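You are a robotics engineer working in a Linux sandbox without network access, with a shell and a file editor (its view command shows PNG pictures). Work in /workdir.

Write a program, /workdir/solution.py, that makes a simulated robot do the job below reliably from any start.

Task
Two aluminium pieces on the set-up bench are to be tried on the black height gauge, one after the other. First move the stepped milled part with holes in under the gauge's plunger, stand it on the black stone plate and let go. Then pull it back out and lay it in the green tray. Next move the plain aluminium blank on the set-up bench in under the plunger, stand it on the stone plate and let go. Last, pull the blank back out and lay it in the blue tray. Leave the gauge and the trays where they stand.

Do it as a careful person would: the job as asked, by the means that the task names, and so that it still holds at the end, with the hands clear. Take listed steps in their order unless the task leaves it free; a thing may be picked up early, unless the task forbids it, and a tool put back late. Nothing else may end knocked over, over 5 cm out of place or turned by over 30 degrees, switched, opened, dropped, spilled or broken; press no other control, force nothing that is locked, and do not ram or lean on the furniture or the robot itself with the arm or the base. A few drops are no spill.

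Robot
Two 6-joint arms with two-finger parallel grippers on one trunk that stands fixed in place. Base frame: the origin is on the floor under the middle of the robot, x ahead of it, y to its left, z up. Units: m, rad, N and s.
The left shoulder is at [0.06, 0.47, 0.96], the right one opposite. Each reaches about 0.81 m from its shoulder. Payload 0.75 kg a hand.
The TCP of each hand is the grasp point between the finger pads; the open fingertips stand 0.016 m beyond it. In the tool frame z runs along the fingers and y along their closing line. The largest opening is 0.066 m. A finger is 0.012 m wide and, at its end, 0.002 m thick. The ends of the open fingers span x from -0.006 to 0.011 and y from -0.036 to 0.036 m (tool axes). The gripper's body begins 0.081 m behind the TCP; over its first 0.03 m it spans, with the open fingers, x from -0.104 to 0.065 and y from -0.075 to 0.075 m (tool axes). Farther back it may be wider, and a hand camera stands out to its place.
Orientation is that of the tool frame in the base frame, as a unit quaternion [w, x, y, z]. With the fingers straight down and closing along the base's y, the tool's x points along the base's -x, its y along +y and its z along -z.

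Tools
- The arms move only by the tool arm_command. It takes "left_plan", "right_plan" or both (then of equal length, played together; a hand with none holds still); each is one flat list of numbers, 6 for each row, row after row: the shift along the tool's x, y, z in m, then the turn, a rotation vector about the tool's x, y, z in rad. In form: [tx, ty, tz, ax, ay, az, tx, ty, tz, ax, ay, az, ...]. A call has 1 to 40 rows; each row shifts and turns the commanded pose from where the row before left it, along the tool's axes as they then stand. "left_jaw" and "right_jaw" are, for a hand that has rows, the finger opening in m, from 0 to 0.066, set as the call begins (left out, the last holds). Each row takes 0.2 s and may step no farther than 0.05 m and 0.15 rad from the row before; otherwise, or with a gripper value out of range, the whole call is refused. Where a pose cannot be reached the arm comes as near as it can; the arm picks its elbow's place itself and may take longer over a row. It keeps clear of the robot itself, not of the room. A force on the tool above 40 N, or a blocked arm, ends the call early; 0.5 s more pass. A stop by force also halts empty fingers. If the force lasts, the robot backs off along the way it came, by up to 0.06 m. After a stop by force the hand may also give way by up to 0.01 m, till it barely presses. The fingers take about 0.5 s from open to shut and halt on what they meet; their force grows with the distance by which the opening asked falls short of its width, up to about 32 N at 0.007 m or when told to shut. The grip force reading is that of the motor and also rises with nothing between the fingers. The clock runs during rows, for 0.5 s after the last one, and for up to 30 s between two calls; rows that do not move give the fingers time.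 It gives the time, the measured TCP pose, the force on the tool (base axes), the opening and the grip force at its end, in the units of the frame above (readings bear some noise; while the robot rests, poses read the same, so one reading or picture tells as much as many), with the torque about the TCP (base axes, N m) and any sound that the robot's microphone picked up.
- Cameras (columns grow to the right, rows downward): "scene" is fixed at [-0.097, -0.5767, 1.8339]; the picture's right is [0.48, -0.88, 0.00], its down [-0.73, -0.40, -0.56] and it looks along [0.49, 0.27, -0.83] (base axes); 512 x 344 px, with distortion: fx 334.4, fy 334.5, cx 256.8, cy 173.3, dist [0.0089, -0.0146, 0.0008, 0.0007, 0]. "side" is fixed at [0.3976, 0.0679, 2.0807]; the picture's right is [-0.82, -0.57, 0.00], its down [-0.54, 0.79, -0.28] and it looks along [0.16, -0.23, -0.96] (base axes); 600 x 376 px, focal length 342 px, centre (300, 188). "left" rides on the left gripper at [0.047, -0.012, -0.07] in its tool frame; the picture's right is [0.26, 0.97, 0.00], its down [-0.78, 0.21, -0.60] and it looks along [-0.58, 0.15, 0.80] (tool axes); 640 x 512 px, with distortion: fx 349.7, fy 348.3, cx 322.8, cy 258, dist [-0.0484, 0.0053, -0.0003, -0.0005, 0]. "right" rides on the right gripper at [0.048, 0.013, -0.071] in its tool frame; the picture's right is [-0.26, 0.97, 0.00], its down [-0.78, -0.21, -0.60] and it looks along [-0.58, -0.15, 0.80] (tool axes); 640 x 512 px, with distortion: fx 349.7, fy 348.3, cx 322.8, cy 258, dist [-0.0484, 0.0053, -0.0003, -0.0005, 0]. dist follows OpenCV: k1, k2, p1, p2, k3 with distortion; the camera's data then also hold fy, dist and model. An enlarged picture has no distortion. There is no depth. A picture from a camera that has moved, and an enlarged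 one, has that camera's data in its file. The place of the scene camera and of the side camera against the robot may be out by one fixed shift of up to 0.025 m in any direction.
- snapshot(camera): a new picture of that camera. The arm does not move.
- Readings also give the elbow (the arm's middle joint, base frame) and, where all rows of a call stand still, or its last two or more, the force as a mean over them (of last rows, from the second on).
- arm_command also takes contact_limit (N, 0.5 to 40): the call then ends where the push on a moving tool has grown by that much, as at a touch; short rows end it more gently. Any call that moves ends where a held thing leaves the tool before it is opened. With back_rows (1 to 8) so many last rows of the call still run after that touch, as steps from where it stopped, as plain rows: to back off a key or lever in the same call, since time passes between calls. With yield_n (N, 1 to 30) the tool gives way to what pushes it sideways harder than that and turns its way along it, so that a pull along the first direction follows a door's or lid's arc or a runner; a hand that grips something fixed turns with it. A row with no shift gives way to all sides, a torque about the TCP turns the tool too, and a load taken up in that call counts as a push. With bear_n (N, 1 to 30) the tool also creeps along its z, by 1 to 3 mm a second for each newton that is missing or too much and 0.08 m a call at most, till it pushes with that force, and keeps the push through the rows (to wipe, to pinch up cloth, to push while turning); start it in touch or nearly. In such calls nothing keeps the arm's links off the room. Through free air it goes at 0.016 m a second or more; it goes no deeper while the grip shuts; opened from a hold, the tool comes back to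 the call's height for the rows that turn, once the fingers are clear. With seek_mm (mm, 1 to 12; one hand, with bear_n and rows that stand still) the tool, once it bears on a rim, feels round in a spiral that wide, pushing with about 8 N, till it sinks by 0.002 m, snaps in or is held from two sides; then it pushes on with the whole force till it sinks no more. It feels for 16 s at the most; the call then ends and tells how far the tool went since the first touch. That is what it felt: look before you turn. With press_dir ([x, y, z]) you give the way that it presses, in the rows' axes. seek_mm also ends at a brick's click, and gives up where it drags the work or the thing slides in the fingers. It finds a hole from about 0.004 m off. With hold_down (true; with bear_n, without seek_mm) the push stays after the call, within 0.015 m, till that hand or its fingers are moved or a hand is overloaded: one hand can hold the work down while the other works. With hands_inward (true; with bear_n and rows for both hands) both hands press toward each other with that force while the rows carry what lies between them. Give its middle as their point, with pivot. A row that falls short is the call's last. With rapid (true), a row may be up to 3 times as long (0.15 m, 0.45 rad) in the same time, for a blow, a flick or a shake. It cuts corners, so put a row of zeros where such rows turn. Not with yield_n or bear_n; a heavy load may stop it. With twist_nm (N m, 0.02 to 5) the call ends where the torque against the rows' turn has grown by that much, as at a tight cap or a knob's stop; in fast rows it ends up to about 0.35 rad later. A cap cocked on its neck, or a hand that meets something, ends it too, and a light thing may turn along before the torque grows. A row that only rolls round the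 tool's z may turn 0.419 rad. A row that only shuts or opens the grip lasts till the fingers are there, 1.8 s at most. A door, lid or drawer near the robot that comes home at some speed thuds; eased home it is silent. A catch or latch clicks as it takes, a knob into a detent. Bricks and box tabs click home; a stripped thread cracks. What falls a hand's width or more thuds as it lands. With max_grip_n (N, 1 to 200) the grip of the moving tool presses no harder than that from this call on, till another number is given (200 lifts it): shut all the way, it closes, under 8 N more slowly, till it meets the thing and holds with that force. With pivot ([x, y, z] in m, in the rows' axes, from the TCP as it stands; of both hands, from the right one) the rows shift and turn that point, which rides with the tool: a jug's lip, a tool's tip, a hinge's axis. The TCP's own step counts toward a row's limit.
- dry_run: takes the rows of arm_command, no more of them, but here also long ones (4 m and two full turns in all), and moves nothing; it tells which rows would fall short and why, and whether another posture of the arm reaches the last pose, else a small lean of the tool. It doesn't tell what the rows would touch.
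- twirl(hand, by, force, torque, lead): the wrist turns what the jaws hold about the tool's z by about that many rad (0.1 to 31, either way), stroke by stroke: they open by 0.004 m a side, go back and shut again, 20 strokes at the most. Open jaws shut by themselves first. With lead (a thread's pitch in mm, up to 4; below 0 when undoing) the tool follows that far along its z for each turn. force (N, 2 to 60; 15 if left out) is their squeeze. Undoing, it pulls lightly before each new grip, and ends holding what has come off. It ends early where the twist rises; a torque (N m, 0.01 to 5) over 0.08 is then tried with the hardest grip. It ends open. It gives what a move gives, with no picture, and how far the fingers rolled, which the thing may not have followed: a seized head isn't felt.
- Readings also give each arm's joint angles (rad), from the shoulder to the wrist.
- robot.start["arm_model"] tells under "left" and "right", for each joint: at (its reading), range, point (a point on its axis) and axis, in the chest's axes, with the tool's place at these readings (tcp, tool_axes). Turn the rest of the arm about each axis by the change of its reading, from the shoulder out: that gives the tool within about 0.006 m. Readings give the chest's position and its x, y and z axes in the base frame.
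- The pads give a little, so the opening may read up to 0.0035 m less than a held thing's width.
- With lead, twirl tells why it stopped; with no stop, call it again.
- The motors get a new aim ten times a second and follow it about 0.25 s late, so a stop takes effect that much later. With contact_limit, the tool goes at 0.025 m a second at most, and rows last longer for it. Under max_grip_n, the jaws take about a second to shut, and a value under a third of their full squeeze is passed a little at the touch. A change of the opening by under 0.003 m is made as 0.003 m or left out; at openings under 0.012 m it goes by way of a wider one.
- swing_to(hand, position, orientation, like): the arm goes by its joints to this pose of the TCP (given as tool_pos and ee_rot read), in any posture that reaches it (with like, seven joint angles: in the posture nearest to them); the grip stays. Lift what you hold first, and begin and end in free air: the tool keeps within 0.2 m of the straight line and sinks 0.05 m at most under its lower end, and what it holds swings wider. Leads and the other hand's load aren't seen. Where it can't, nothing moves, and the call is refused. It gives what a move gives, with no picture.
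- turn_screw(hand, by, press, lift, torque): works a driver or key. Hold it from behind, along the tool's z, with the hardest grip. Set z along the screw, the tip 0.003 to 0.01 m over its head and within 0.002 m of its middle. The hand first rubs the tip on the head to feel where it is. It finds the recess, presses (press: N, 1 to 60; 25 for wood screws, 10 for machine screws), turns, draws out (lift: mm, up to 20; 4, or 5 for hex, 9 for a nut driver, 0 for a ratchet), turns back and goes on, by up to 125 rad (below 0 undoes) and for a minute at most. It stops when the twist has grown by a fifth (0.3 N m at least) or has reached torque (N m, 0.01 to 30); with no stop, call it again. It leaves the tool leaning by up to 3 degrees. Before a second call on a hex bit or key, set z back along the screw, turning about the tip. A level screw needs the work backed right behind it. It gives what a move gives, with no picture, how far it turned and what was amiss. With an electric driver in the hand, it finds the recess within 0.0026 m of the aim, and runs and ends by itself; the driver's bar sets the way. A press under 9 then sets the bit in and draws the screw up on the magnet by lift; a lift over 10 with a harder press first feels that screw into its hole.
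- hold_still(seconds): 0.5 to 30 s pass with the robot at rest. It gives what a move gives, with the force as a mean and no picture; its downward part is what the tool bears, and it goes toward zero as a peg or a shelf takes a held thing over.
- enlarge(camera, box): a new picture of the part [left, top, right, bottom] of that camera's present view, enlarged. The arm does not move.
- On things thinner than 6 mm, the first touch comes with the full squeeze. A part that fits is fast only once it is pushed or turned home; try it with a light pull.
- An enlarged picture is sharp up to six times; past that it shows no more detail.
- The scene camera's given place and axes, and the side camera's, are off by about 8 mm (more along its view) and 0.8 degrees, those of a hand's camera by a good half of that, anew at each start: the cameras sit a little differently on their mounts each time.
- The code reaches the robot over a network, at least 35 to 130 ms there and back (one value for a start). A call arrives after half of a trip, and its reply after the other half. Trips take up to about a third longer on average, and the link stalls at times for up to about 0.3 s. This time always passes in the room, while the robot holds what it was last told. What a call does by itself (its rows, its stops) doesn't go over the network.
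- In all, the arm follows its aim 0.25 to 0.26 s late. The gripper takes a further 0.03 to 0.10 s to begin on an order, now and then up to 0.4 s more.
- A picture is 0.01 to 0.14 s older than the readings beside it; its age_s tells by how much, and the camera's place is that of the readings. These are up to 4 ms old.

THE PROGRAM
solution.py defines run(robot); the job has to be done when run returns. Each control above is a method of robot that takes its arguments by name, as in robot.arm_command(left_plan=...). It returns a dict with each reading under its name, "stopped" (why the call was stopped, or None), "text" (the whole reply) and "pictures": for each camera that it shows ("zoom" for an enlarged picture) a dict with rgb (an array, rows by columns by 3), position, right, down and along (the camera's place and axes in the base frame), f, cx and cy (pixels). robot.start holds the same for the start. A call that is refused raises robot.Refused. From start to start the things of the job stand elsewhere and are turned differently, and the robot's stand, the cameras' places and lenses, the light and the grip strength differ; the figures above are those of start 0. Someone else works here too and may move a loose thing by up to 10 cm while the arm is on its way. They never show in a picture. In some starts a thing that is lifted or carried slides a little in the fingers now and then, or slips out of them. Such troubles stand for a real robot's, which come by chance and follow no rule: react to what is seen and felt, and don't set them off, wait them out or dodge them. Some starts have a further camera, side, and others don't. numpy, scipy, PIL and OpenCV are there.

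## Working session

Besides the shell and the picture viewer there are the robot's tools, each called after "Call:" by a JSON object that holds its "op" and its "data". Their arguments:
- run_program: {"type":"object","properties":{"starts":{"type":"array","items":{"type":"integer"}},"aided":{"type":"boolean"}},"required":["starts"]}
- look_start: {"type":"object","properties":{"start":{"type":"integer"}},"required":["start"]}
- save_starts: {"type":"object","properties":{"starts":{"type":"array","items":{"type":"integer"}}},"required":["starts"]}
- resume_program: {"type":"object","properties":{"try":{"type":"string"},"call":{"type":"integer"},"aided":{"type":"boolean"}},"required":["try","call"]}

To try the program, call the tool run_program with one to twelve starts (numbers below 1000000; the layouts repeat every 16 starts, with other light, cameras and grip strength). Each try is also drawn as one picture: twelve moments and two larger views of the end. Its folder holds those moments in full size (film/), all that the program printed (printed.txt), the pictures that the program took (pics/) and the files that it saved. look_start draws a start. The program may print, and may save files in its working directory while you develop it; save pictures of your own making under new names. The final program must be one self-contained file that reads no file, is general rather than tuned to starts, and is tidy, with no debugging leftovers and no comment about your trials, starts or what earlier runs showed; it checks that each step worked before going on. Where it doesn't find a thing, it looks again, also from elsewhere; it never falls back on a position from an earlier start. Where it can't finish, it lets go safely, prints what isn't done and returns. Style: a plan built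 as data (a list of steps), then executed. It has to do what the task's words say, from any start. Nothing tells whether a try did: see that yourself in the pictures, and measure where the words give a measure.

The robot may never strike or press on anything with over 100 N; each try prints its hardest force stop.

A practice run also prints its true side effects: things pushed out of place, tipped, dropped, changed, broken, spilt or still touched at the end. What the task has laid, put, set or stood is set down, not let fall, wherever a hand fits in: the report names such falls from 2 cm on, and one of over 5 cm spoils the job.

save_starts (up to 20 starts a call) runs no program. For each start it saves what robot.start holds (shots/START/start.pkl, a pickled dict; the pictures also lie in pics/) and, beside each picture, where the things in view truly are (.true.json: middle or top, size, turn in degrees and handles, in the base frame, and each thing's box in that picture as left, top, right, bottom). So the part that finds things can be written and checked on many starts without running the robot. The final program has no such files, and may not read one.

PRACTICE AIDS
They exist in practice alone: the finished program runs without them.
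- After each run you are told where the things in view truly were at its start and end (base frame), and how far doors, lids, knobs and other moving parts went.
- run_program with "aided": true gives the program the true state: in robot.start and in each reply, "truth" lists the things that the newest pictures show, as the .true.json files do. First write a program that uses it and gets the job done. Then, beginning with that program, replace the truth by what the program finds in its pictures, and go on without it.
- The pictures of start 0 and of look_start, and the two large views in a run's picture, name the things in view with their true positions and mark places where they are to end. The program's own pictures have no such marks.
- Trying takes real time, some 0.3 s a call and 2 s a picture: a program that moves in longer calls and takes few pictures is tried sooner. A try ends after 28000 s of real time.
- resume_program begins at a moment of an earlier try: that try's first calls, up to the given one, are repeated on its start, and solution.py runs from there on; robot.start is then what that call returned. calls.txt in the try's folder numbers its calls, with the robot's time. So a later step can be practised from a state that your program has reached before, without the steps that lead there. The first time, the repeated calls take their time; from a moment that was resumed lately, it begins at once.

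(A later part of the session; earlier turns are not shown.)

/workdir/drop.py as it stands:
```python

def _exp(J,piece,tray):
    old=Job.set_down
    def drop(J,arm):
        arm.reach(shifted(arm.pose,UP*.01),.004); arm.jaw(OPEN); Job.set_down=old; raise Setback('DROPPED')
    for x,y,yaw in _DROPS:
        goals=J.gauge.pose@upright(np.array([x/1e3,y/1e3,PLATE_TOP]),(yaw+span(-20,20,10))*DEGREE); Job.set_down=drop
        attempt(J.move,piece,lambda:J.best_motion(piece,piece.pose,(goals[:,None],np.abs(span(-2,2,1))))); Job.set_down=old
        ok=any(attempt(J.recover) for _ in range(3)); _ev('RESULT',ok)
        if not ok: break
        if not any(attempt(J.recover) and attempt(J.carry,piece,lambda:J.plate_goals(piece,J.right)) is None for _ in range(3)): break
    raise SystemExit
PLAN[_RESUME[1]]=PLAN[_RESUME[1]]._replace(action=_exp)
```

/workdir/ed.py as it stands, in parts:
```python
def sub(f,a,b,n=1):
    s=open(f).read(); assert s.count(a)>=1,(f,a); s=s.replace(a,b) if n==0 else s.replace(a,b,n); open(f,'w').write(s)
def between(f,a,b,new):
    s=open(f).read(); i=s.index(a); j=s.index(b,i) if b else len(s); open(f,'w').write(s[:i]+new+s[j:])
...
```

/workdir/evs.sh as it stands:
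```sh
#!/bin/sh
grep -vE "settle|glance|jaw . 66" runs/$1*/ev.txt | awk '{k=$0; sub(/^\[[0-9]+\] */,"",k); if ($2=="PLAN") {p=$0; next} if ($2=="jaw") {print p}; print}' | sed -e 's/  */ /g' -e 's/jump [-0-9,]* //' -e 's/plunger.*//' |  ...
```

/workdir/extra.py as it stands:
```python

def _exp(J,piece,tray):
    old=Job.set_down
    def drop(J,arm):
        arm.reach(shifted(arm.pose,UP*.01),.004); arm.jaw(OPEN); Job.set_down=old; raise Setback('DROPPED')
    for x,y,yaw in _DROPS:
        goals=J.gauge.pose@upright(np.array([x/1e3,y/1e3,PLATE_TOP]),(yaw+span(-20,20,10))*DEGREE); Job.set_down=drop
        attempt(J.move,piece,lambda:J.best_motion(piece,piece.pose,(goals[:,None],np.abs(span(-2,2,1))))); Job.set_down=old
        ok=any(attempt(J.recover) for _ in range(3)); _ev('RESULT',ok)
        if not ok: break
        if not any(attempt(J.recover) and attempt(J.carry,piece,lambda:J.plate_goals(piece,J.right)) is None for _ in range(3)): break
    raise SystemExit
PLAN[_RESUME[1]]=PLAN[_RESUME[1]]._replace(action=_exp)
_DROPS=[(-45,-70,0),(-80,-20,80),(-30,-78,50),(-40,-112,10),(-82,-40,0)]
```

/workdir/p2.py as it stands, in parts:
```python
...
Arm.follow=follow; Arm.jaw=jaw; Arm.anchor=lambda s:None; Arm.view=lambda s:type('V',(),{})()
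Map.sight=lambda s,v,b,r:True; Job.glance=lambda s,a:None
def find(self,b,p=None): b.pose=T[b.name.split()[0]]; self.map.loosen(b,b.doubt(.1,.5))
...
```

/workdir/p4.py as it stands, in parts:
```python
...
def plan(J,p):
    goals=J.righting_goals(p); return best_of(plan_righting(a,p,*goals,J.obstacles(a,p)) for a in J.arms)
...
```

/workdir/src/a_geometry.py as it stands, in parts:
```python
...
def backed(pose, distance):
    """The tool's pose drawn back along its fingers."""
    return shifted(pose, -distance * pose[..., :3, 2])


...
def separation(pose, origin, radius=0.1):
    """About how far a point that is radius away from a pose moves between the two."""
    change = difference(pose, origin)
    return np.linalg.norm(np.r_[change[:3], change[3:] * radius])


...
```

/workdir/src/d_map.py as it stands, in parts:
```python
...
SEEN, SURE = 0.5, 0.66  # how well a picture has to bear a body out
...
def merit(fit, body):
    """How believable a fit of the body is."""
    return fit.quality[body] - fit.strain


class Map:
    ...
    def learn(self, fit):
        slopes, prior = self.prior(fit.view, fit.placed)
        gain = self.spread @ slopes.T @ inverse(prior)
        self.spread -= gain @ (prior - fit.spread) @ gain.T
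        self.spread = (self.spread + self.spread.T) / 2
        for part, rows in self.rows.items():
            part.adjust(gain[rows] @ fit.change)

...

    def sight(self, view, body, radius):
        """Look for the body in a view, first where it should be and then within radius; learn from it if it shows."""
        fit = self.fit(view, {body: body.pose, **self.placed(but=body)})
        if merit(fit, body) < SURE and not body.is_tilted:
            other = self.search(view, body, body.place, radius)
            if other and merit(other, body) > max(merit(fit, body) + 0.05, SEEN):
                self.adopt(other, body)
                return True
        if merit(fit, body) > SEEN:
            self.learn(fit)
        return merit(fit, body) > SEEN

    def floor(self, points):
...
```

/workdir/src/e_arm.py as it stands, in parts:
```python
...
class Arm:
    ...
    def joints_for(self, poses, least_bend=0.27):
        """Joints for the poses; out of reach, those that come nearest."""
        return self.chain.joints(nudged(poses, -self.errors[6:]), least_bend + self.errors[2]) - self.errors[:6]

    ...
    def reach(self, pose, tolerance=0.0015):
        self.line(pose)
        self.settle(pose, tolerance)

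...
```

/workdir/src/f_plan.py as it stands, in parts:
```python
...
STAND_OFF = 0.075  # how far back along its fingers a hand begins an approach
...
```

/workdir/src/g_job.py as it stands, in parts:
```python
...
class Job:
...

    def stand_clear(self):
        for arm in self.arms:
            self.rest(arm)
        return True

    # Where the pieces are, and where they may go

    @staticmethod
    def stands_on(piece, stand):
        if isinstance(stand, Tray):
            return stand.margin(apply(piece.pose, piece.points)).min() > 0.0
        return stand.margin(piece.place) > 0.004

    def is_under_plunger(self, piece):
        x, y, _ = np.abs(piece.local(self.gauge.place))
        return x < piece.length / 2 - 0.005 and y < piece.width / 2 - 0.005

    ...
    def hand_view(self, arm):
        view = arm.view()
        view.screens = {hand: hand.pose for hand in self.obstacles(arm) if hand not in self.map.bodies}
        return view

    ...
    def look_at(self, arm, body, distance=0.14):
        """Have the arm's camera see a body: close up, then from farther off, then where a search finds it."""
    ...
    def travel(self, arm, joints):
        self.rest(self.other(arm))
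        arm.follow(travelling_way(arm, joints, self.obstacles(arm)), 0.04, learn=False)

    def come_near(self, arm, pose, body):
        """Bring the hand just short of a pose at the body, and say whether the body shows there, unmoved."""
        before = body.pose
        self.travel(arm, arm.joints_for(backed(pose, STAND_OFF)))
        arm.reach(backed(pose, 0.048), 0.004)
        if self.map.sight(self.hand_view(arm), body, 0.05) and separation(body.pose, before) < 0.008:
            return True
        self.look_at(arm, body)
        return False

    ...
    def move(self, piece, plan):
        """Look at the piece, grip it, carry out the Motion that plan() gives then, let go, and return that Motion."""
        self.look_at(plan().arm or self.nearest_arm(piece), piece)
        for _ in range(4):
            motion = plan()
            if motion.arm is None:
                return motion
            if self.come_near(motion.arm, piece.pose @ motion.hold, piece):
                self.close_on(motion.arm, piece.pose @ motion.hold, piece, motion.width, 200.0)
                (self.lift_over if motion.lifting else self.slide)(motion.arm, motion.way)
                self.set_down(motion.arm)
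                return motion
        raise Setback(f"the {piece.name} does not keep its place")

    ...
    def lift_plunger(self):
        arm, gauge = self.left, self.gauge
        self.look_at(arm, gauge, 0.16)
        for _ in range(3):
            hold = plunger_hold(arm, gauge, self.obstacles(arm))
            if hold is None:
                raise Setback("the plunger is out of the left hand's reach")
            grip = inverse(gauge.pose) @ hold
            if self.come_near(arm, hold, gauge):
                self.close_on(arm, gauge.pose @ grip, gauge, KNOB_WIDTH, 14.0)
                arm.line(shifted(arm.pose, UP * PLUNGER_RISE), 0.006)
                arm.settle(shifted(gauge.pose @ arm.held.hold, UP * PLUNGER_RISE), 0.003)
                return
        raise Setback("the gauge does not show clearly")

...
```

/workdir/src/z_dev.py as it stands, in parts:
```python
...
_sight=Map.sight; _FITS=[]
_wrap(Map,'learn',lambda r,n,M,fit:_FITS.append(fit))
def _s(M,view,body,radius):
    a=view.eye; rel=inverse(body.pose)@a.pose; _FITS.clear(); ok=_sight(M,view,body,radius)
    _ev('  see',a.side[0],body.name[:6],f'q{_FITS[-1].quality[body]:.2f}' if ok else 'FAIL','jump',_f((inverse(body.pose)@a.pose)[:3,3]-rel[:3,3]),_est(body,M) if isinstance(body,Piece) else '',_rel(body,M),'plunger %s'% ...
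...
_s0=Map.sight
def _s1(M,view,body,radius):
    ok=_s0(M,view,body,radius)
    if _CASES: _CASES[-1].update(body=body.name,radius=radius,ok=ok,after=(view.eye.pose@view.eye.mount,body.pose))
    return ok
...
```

View /workdir/v/a.png

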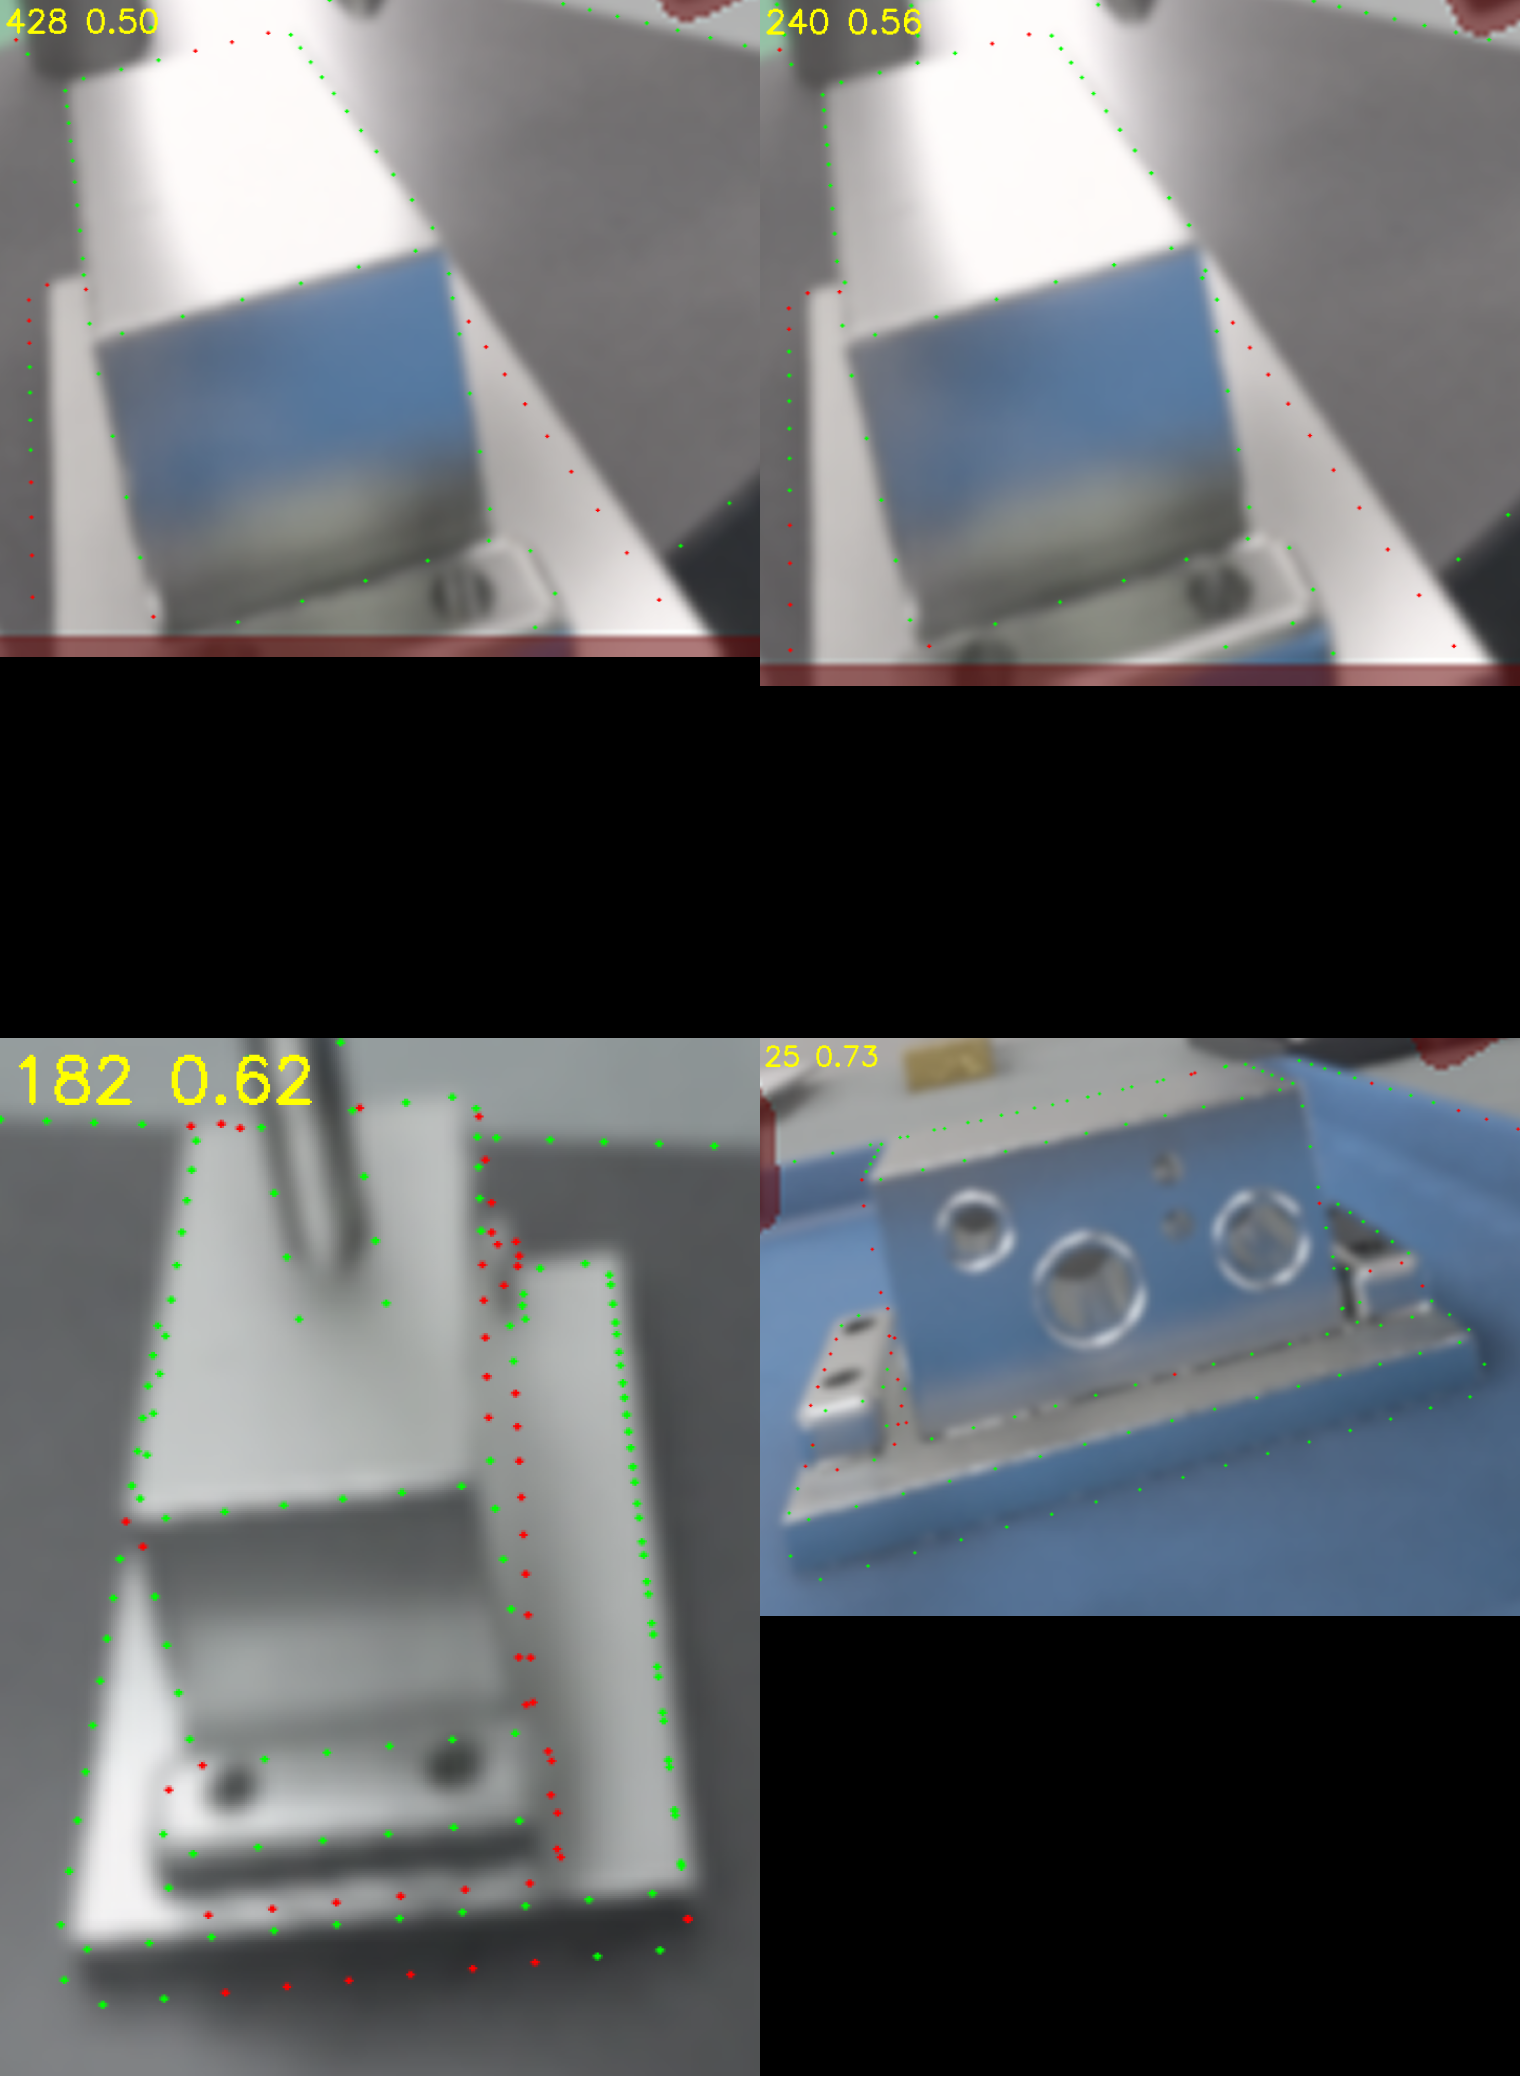

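```bash
cd /workdir && rm -f extra.py && python3 - <<'EOF'
from ed import *
sub(M,"def sight(self, view, body, radius):","def sight(self, view, body, radius, enough=SEEN):")
sub(M,'''        if merit(fit, body) > SEEN:
            self.learn(fit)
        return merit(fit, body) > SEEN
''','''        if merit(fit, body) > enough:
            self.learn(fit)
        return merit(fit, body) > enough
''')
between(G,'    def come_near(','    @staticmethod\n    def close_on','''    def come_near(self, arm, pose, body, looks=0):
        """Bring the hand just short of a pose at the body, and say whether the body shows there, unmoved.

        The more looks from farther off have found it there, the less clearly it has to show.
        """
        before = body.pose
        self.travel(arm, arm.joints_for(backed(pose, STAND_OFF)))
        arm.reach(backed(pose, 0.048), 0.004)
        seen = self.map.sight(self.hand_view(arm), body, 0.05, SEEN - 0.06 * looks)
        if seen and separation(body.pose, before) < 0.008:
            return True
        self.look_at(arm, body)
        return False

''')
sub(G,'''        for _ in range(4):
            motion = plan()
''','''        for looks in range(4):
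            motion = plan()
''')
sub(G,"piece.pose @ motion.hold, piece):","piece.pose @ motion.hold, piece, looks):")
sub(G,'''        for _ in range(3):
            hold = plunger_hold''','''        for looks in range(3):
            hold = plunger_hold''')
sub(G,"if self.come_near(arm, hold, gauge):","if self.come_near(arm, hold, gauge, looks):")
sub(Z,"def _s(M,view,body,radius):","def _s(M,view,body,radius,*x):"); sub(Z,"ok=_sight(M,view,body,radius)","ok=_sight(M,view,body,radius,*x)")
sub(Z,"def _s1(M,view,body,radius):","def _s1(M,view,body,radius,*x):"); sub(Z,"ok=_s0(M,view,body,radius)","ok=_s0(M,view,body,radius,*x)")
sub('p2.py',"Map.sight=lambda s,v,b,r:True","Map.sight=lambda s,v,b,r,e=0:True")
EOF
./mk.sh; python3 p2.py 3 | cut -c1-200
```

```text
1905 solution.py
3 [15s] Cr c3 d30/30 h0 b0 (-44,-34;67) m14be e.84/.83/.91 p.55 | P | Sr c3 d21/21 h0 b11 (-2,-6;70) m10blH e1.06/.63/.63 p.58 | Sr c2 d24/24 h0 b22 (-52,22;67) m12gaH e.64/.64/.94 p.48 | Cl c1 d50/50
       | Cr c3 d30/30 h-8 b0 (-52,-34;15) m12be e1.97/.89/.92 p.48 | P | Sr c1 d21/21 h0 b6 (0,0;20) m13gaH e1.05/.65/.65 p.50 | Sr c1 d24/24 h0 b6 (-52,-34;15) m18gaH e.64/.64/1.02 p.50 | Cr c0 d35/3
```

Call:
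{"op": "run_program", "data": {"starts": [51,57,60,61,62,63], "aided": true}}

```text
start 51: the program ran to its end; ended at 726 s after 247 calls; force stops 0; side effects: none; picture: runs/034_start51/film.png
truly, at the start (base frame, m): milled part middle [0.61, -0.241, 0.873], turned 180.0 degrees; gauge plate top [0.62, 0.034, 0.89], turned -90.0 degrees; green parts tray top [0.609, 0.348, 0.854], turned 175.0 degrees; aluminium blank middle [0.56, -0.432, 0.87], turned -95.0 degrees; blue blank tray top [0.64, -0.191, 0.854], turned -90.0 degrees; start button middle [-0.025, -0.648, 1.105], slid to -0.0 (shut 0.0, open 0.004); gauge plunger middle [0.62, 0.034, 1.081], slid to -0.0 (shut 0.0, open 0.07); gauge data button middle [0.62, 0.016, 1.044], slid to -0.0 (shut 0.0, open 0.002); height gauge middle [0.62, 0.069, 0.995], turned -90.0 degrees; emergency stop button middle [-0.095, -0.628, 1.02], slid to 0.0 (shut 0.0, open 0.008)
truly, at the end (base frame, m): milled part middle [0.611, 0.351, 0.873], turned -170.0 degrees; gauge plate top [0.62, 0.034, 0.89], turned -90.0 degrees; green parts tray top [0.609, 0.348, 0.854], turned 175.0 degrees; aluminium blank middle [0.664, -0.192, 0.874], turned -106.0 degrees; blue blank tray top [0.64, -0.191, 0.854], turned -90.0 degrees; green parts tray middle [0.609, 0.348, 0.861], turned 175.0 degrees; start button middle [-0.025, -0.648, 1.105], slid to -0.0 (shut 0.0, open 0.004)
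truly, parts that move: start button slides from 0 (shut) to 4 (open) mm: -0 at the start, -0 to -0 on the way, -0 at the end; gauge plunger slides from 0 (shut) to 70 (open) mm: -0 at the start, -0 to 34.2 on the way, -0 at the end; gauge data button slides from 0 (shut) to 2 (open) mm: -0 at the start, -0 to -0 on the way, -0 at the end; emergency stop button slides from 0 (shut) to 8 (open) mm: 0 at the start, 0 to 0 on the way, 0 at the end; bench vise right jaw slides from 0 (shut) to 6 (open) mm: 0 at the start, 0 to 0 on the way, 0 at the end; bench vise lever turns from -35 (shut) to 35 (open) degrees: 35 at the start, 35 to 35 on the way, 35 at the end; bench vise left jaw slides from 0 (shut) to 6 (open) mm: 0 at the start, 0 to 0 on the way, 0 at the end; parts scale tare button slides from 0 (shut) to 2 (open) mm: -0 at the start, -0 to -0 on the way, -0 at the end

start 57: the program ran to its end; ended at 752 s after 250 calls; force stops 0; side effects: none; picture: runs/034_start57/film.png
truly, at the start (base frame, m): milled part middle [0.644, -0.2, 0.873], turned 180.0 degrees; gauge plate top [0.654, 0.075, 0.89], turned -90.0 degrees; green parts tray top [0.609, 0.405, 0.854], turned 81.0 degrees; aluminium blank middle [0.665, -0.463, 0.87], turned 53.0 degrees; blue blank tray top [0.674, -0.15, 0.854], turned -90.0 degrees; vise clamp switch middle [-0.042, -0.64, 1.19], turned to -45.0 degrees (shut -45.0, open 45.0); gauge plunger middle [0.654, 0.075, 1.081], slid to -0.0 (shut 0.0, open 0.07); gauge data button middle [0.654, 0.057, 1.044], slid to -0.0 (shut 0.0, open 0.002); emergency stop button middle [-0.095, -0.628, 1.02], slid to 0.0 (shut 0.0, open 0.008); main switch middle [-0.042, -0.64, 1.285], turned to 45.0 degrees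 (shut -45.0, open 45.0); height gauge middle [0.654, 0.11, 0.995], turned -90.0 degrees
truly, at the end (base frame, m): milled part middle [0.61, 0.411, 0.873], turned -158.0 degrees; gauge plate top [0.653, 0.075, 0.89], turned -90.0 degrees; green parts tray top [0.609, 0.405, 0.854], turned 81.0 degrees; aluminium blank middle [0.702, -0.15, 0.874], turned 90.0 degrees; blue blank tray top [0.674, -0.15, 0.854], turned -90.0 degrees; green parts tray middle [0.609, 0.405, 0.861], turned 81.0 degrees; start button middle [-0.025, -0.648, 1.105], slid to -0.0 (shut 0.0, open 0.004); vise clamp switch middle [-0.042, -0.64, 1.19], turned to -45.0 degrees (shut -45.0, open 45.0)
truly, parts that move: vise clamp switch turns from -45 (shut) to 45 (open) degrees: -45 at the start, -45 to -45 on the way, -45 at the end; gauge plunger slides from 0 (shut) to 70 (open) mm: -0 at the start, -0 to 33.6 on the way, -0 at the end; gauge data button slides from 0 (shut) to 2 (open) mm: -0 at the start, -0 to -0 on the way, -0 at the end; emergency stop button slides from 0 (shut) to 8 (open) mm: 0 at the start, 0 to 0 on the way, 0 at the end; main switch turns from -45 (shut) to 45 (open) degrees: 45 at the start, 45 to 45 on the way, 45 at the end; bench vise right jaw slides from 0 (shut) to 6 (open) mm: 0 at the start, 0 to 0 on the way, 0 at the end; bench vise lever turns from -35 (shut) to 35 (open) degrees: 35 at the start, 35 to 35 on the way, 35 at the end; bench vise left jaw slides from 0 (shut) to 6 (open) mm: 0 at the start, 0 to 0 on the way, 0 at the end

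start 60: the program ran to its end; ended at 765 s after 263 calls; force stops 0; side effects: none; picture: runs/034_start60/film.png
truly, at the start (base frame, m): milled part middle [0.578, -0.2, 0.873], turned 180.0 degrees; gauge plate top [0.588, 0.075, 0.89], turned -90.0 degrees; green parts tray top [0.611, 0.377, 0.854], turned -94.0 degrees; aluminium blank middle [0.566, -0.44, 0.87], turned 1.0 degrees; blue blank tray top [0.608, -0.15, 0.854], turned -90.0 degrees; gauge plunger middle [0.588, 0.075, 1.081], slid to -0.0 (shut 0.0, open 0.07); gauge data button middle [0.588, 0.057, 1.044], slid to -0.0 (shut 0.0, open 0.002); start button middle [-0.025, -0.648, 1.105], slid to -0.0 (shut 0.0, open 0.004); height gauge middle [0.588, 0.11, 0.995], turned -90.0 degrees; vise clamp switch middle [-0.042, -0.64, 1.19], turned to -45.0 degrees (shut -45.0, open 45.0); stop button middle [-0.095, -0.648, 1.105], slid to -0.0 (shut 0.0, open 0.004); main switch middle [-0.042, -0.64, 1.285], turned to 45.0 degrees (shut -45.0, open 45.0)
truly, at the end (base frame, m): milled part middle [0.611, 0.38, 0.873], turned -155.0 degrees; gauge plate top [0.586, 0.075, 0.89], turned -90.0 degrees; green parts tray top [0.611, 0.377, 0.854], turned -94.0 degrees; aluminium blank middle [0.607, -0.128, 0.874], turned -8.0 degrees; blue blank tray top [0.608, -0.15, 0.854], turned -90.0 degrees; green parts tray middle [0.611, 0.377, 0.861], turned -94.0 degrees; start button middle [-0.025, -0.648, 1.105], slid to -0.0 (shut 0.0, open 0.004); vise clamp switch middle [-0.042, -0.64, 1.19], turned to -45.0 degrees (shut -45.0, open 45.0)
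truly, parts that move: gauge plunger slides from 0 (shut) to 70 (open) mm: -0 at the start, -0 to 39.1 on the way, -0 at the end; gauge data button slides from 0 (shut) to 2 (open) mm: -0 at the start, -0 to -0 on the way, -0 at the end; start button slides from 0 (shut) to 4 (open) mm: -0 at the start, -0 to -0 on the way, -0 at the end; vise clamp switch turns from -45 (shut) to 45 (open) degrees: -45 at the start, -45 to -45 on the way, -45 at the end; stop button slides from 0 (shut) to 4 (open) mm: -0 at the start, -0 to -0 on the way, -0 at the end; main switch turns from -45 (shut) to 45 (open) degrees: 45 at the start, 45 to 45 on the way, 45 at the end; bench vise right jaw slides from 0 (shut) to 6 (open) mm: 0 at the start, 0 to 0 on the way, 0 at the end; bench vise lever turns from -35 (shut) to 35 (open) degrees: 35 at the start, 35 to 35 on the way, 35 at the end

start 61: the program ran to its end; ended at 753 s after 257 calls; force stops 0; side effects: none; picture: runs/034_start61/film.png
truly, at the start (base frame, m): milled part middle [0.61, -0.313, 0.873], turned 180.0 degrees; gauge plate top [0.62, -0.038, 0.89], turned -90.0 degrees; green parts tray top [0.613, 0.316, 0.854], turned 163.0 degrees; aluminium blank middle [0.662, -0.474, 0.87], turned 167.0 degrees; blue blank tray top [0.64, -0.263, 0.854], turned -90.0 degrees; gauge plunger middle [0.62, -0.038, 1.081], slid to -0.0 (shut 0.0, open 0.07); height gauge middle [0.62, -0.003, 0.995], turned -90.0 degrees; blue blank tray middle [0.64, -0.263, 0.861], turned -90.0 degrees
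truly, at the end (base frame, m): milled part middle [0.611, 0.318, 0.873], turned -168.0 degrees; gauge plate top [0.62, -0.039, 0.89], turned -90.0 degrees; green parts tray top [0.613, 0.316, 0.854], turned 163.0 degrees; aluminium blank middle [0.646, -0.263, 0.874], turned 169.0 degrees; blue blank tray top [0.64, -0.263, 0.854], turned -90.0 degrees; green parts tray middle [0.613, 0.316, 0.861], turned 163.0 degrees; start button middle [-0.025, -0.648, 1.105], slid to -0.0 (shut 0.0, open 0.004); blue blank tray middle [0.64, -0.263, 0.861], turned -90.0 degrees
truly, parts that move: gauge plunger slides from 0 (shut) to 70 (open) mm: -0 at the start, -0 to 24.9 on the way, -0 at the end; gauge data button slides from 0 (shut) to 2 (open) mm: -0 at the start, -0 to -0 on the way, -0 at the end; bench vise right jaw slides from 0 (shut) to 6 (open) mm: 0 at the start, 0 to 0 on the way, 0 at the end; bench vise lever turns from -35 (shut) to 35 (open) degrees: 35 at the start, 35 to 35 on the way, 35 at the end; bench vise left jaw slides from 0 (shut) to 6 (open) mm: 0 at the start, 0 to 0 on the way, 0 at the end; parts scale tare button slides from 0 (shut) to 2 (open) mm: -0 at the start, -0 to -0 on the way, -0 at the end; start button slides from 0 (shut) to 4 (open) mm: -0 at the start, -0 to -0 on the way, -0 at the end

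start 62: the program ran to its end; ended at 723 s after 256 calls; force stops 0; side effects: none; picture: runs/034_start62/film.png
truly, at the start (base frame, m): milled part middle [0.61, -0.257, 0.873], turned 180.0 degrees; gauge plate top [0.62, 0.018, 0.89], turned -90.0 degrees; green parts tray top [0.606, 0.394, 0.854], turned -175.0 degrees; aluminium blank middle [0.61, -0.476, 0.87], turned 95.0 degrees; blue blank tray top [0.64, -0.207, 0.854], turned -90.0 degrees; start button middle [-0.025, -0.648, 1.105], slid to -0.0 (shut 0.0, open 0.004); gauge plunger middle [0.62, 0.018, 1.081], slid to -0.0 (shut 0.0, open 0.07); vise clamp switch middle [-0.042, -0.64, 1.19], turned to -45.0 degrees (shut -45.0, open 45.0); main switch middle [-0.042, -0.64, 1.285], turned to 45.0 degrees (shut -45.0, open 45.0); height gauge middle [0.62, 0.053, 0.995], turned -90.0 degrees; stop button middle [-0.095, -0.648, 1.105], slid to -0.0 (shut 0.0, open 0.004); emergency stop button middle [-0.095, -0.628, 1.02], slid to 0.0 (shut 0.0, open 0.008)
truly, at the end (base frame, m): milled part middle [0.577, 0.393, 0.873], turned -160.0 degrees; gauge plate top [0.62, 0.017, 0.89], turned -90.0 degrees; green parts tray top [0.606, 0.394, 0.854], turned -175.0 degrees; aluminium blank middle [0.643, -0.193, 0.874], turned 164.0 degrees; blue blank tray top [0.64, -0.207, 0.854], turned -90.0 degrees; green parts tray middle [0.606, 0.394, 0.861], turned -175.0 degrees; start button middle [-0.025, -0.648, 1.105], slid to -0.0 (shut 0.0, open 0.004); vise clamp switch middle [-0.042, -0.64, 1.19], turned to -45.0 degrees (shut -45.0, open 45.0)
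truly, parts that move: start button slides from 0 (shut) to 4 (open) mm: -0 at the start, -0 to -0 on the way, -0 at the end; gauge plunger slides from 0 (shut) to 70 (open) mm: -0 at the start, -0 to 36 on the way, -0 at the end; vise clamp switch turns from -45 (shut) to 45 (open) degrees: -45 at the start, -45 to -45 on the way, -45 at the end; main switch turns from -45 (shut) to 45 (open) degrees: 45 at the start, 45 to 45 on the way, 45 at the end; stop button slides from 0 (shut) to 4 (open) mm: -0 at the start, -0 to -0 on the way, -0 at the end; emergency stop button slides from 0 (shut) to 8 (open) mm: 0 at the start, 0 to 0 on the way, 0 at the end; gauge data button slides from 0 (shut) to 2 (open) mm: -0 at the start, -0 to -0 on the way, -0 at the end; bench vise right jaw slides from 0 (shut) to 6 (open) mm: 0 at the start, 0 to 0 on the way, 0 at the end

start 63: the program ran to its end; ended at 811 s after 285 calls; force stops 0; side effects: none; picture: runs/034_start63/film.png
truly, at the start (base frame, m): milled part middle [0.61, -0.306, 0.873], turned 180.0 degrees; gauge plate top [0.62, -0.031, 0.89], turned -90.0 degrees; green parts tray top [0.62, 0.332, 0.854], turned 97.0 degrees; aluminium blank middle [0.726, -0.435, 0.87], turned 73.0 degrees; blue blank tray top [0.64, -0.256, 0.854], turned -90.0 degrees; gauge plunger middle [0.62, -0.031, 1.081], slid to -0.0 (shut 0.0, open 0.07); gauge data button middle [0.62, -0.049, 1.044], slid to -0.0 (shut 0.0, open 0.002); height gauge middle [0.62, 0.004, 0.995], turned -90.0 degrees; blue blank tray middle [0.64, -0.256, 0.861], turned -90.0 degrees
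truly, at the end (base frame, m): milled part middle [0.622, 0.338, 0.873], turned -158.0 degrees; gauge plate top [0.62, -0.031, 0.89], turned -90.0 degrees; green parts tray top [0.62, 0.332, 0.854], turned 97.0 degrees; aluminium blank middle [0.644, -0.258, 0.874], turned 105.0 degrees; blue blank tray top [0.641, -0.255, 0.854], turned -90.0 degrees; green parts tray middle [0.62, 0.332, 0.861], turned 97.0 degrees; blue blank tray middle [0.641, -0.255, 0.861], turned -90.0 degrees
truly, parts that move: gauge plunger slides from 0 (shut) to 70 (open) mm: -0 at the start, -0 to 33.2 on the way, -0 at the end; gauge data button slides from 0 (shut) to 2 (open) mm: -0 at the start, -0 to -0 on the way, -0 at the end; bench vise right jaw slides from 0 (shut) to 6 (open) mm: 0 at the start, 0 to 0 on the way, 0 at the end; bench vise lever turns from -35 (shut) to 35 (open) degrees: 35 at the start, 35 to 35 on the way, 35 at the end; bench vise left jaw slides from 0 (shut) to 6 (open) mm: 0 at the start, 0 to 0 on the way, 0 at the end; parts scale tare button slides from 0 (shut) to 2 (open) mm: -0 at the start, -0 to -0 on the way, -0 at the end
Setback: the right arm was held up: stopped in row 11 (right hand): the held thing left the tool; the commanded pose is now the measured one
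```

```bash
cd /workdir && python3 ev.py 034
```

```text
== 034_start51 layout 3 247 calls 726.2 s
  [26]m Cr c3 d30/30 h0 b0 ga(-44,-34;68) | [67]m Sr c3 d21/21 h0 b11 ga(-2,-6;70) | OK:move | [90]m Sr c2 d24/23 h0 b22 ga(-44,22;67) | [120]m Cl c1 d45/45 h-90 b0 gr(-0,-0;-81) | OK:lay | [143]b Cr c3 d35/35 h-8 b0 ga(-52,-34;22) | [183]b Sr c2 d16/16 h0 b11 ga(-0,0;19) | OK:move | [209]b Sr c1 d21/21 h0 b6 ga(-52,-33;14) | [233]b Cr c1 d35/35 h0 b0 bl(22,-0;-16) | OK:lay | OK:take
== 034_start57 layout 9 250 calls 751.7 s
  [28]m Cr c13 d30/30 h-8 b6 ga(-59,-51;61) | [67]m Sr c8 d16/16 h0 b22 ga(-5,-11;66) | OK:move | [94]m Sr c9 d16/16 h0 b22 ga(-52,22;68) | [118]m Cl c1 d45/45 h90 b0 gr(0,-0;-68) | OK:lay | [141]b Cr c11 d30/25 h0 b0 ga(-60,-50;23) | [180]b Sr c6 d16/16 h0 b22 ga(-5,-3;25) | OK:move | [211]b Sr c5 d16/16 h0 b22 ga(-52,-42;23) | [233]b Cr c4 d25/30 h0 b5 bl(22,0;0) | [243]settle r 4 err 4,2,2 bend 0.79 pitch 0.59 F 13,9,-4 | OK:lay | OK:take
== 034_start60 layout 12 263 calls 764.7 s
  [32]m Cr c3 d35/35 h0 b0 ga(-44,-34;68) | [72]m Sr c3 d18/19 h0 b11 ga(-2,-6;70) | OK:move | [97]m Sr c2 d24/24 h0 b22 ga(-44,30;68) | [121]m Cl c1 d45/45 h-90 b0 gr(0,0;-64) | OK:lay | [146]b Cr c2 d35/35 h0 b0 ga(-52,-42;67) | [195]b Sr c2 d18/19 h0 b6 ga(-3,-5;65) | OK:move | [226]b Sr c1 d21/21 h0 b6 ga(-52,-34;75) | [250]b Cr c1 d30/30 h-7 b0 bl(-0,25;75) | OK:lay | OK:take
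== 034_start61 layout 13 257 calls 753.2 s
  [15]found blank q0.68 scene est -143,-138;-89 true 42,-436;77 z0.850 tilt0 | [29]m Cr c22 d30/30 h0 b0 ga(-44,-34;83) | [53]m Wr c21 d21/21 h0 b16 ga(-3,-5;60) | [62]settle r 1 err 3,-4,-2 bend 0.76 pitch 0.98 F -0,-3,-10 | [66]settle r 1 err -7,9,0 bend 0.91 pitch 0.88 F 22,10,-12 | [68]settle r 1 err -1,0,-5 bend 1.01 pitch 0.72 F 18,8,-12 | OK:move | [85]m Sr c1 d38/38 h0 b16 ga(-52,22;60) | [114]m Cl c2 d35/35 h-90 b0 gr(-0,-0;-77) | OK:lay | [130]see r blank FAIL jump 0,0,0 est -135,-143;-89 true 42,-436;77 z0.850 tilt0 | [132]see r blank FAIL jump 0,0,0 est -135,-143;-89 true 42,-436;77 z0.850 tilt0 | [144]FALLEN False 5 est -135,-143;-89 true 42,-436;77 z0.850 tilt0 | [160]b Cr c4 d35/35 h-15 b0 ga(-52,-34;75) | [200]b Sr c1 d31/31 h0 b5 ga(0,-0;70) | OK:move | [224]b Sr c1 d31/31 h0 b5 ga(-44,-34;-90) | [244]b Cr c1 d35/35 h-7 b0 bl(0,0;75) | OK:lay | OK:take
== 034_start62 layout 14 256 calls 723.0 s
  [36]m Cr c3 d35/35 h0 b0 ga(-44,-34;68) | [72]m Sr c3 d26/26 h0 b11 ga(-2,-6;70) | OK:move | [95]m Sr c2 d28/29 h0 b22 ga(-52,22;68) | [122]m Cl c1 d45/45 h-90 b0 gr(0,-0;-69) | OK:lay | [147]b Cr c3 d30/30 h8 b0 ga(-52,-42;68) | [190]b Sr c1 d31/31 h0 b5 ga(-0,0;60) | OK:move | [216]settle r 4 err -2,-1,-4 bend 0.68 pitch 0.53 F -2,-0,-8 | [217]b Sr c1 d31/31 h0 b11 ga(-52,-34;75) | [244]b Cr c0 d35/35 h0 b0 bl(0,0;75) | OK:lay | OK:take
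== 034_start63 layout 15 285 calls 811.2 s
  [25]m Cr c3 d40/40 h0 b0 ga(-44,-34;68) | [71]m Sr c2 d31/31 h0 b16 ga(-0,0;71) | OK:move | [98]m Sr c2 d33/34 h0 b22 ga(-52,21;61) | [121]m Cl c1 d40/40 h-90 b0 gr(0,-0;-67) | OK:lay | [149]b Cr c1 d40/40 h0 b0 ga(-51,-43;1) | [162]settle r 4 err 6,5,2 bend 0.85 pitch 0.89 F -3,-3,-7 | [193]b Sr c1 d26/26 h0 b0 ga(-0,0;11) | OK:move | [217]b Sr c1 d26/26 h0 b0 ga(-51,-35;16) | [240]b Cr c0 d45/45 h0 b0 bl(0,0;1) | [243]STOP the held thing left the tool} [1.225] [1.225] | [259]FALLEN True 5 est -38,-62;15 true -38,-61;14 z0.890 tilt0 | [272]b Cr c0 d50/50 h0 b0 bl(0,0;16) | OK:lay | OK:take
```

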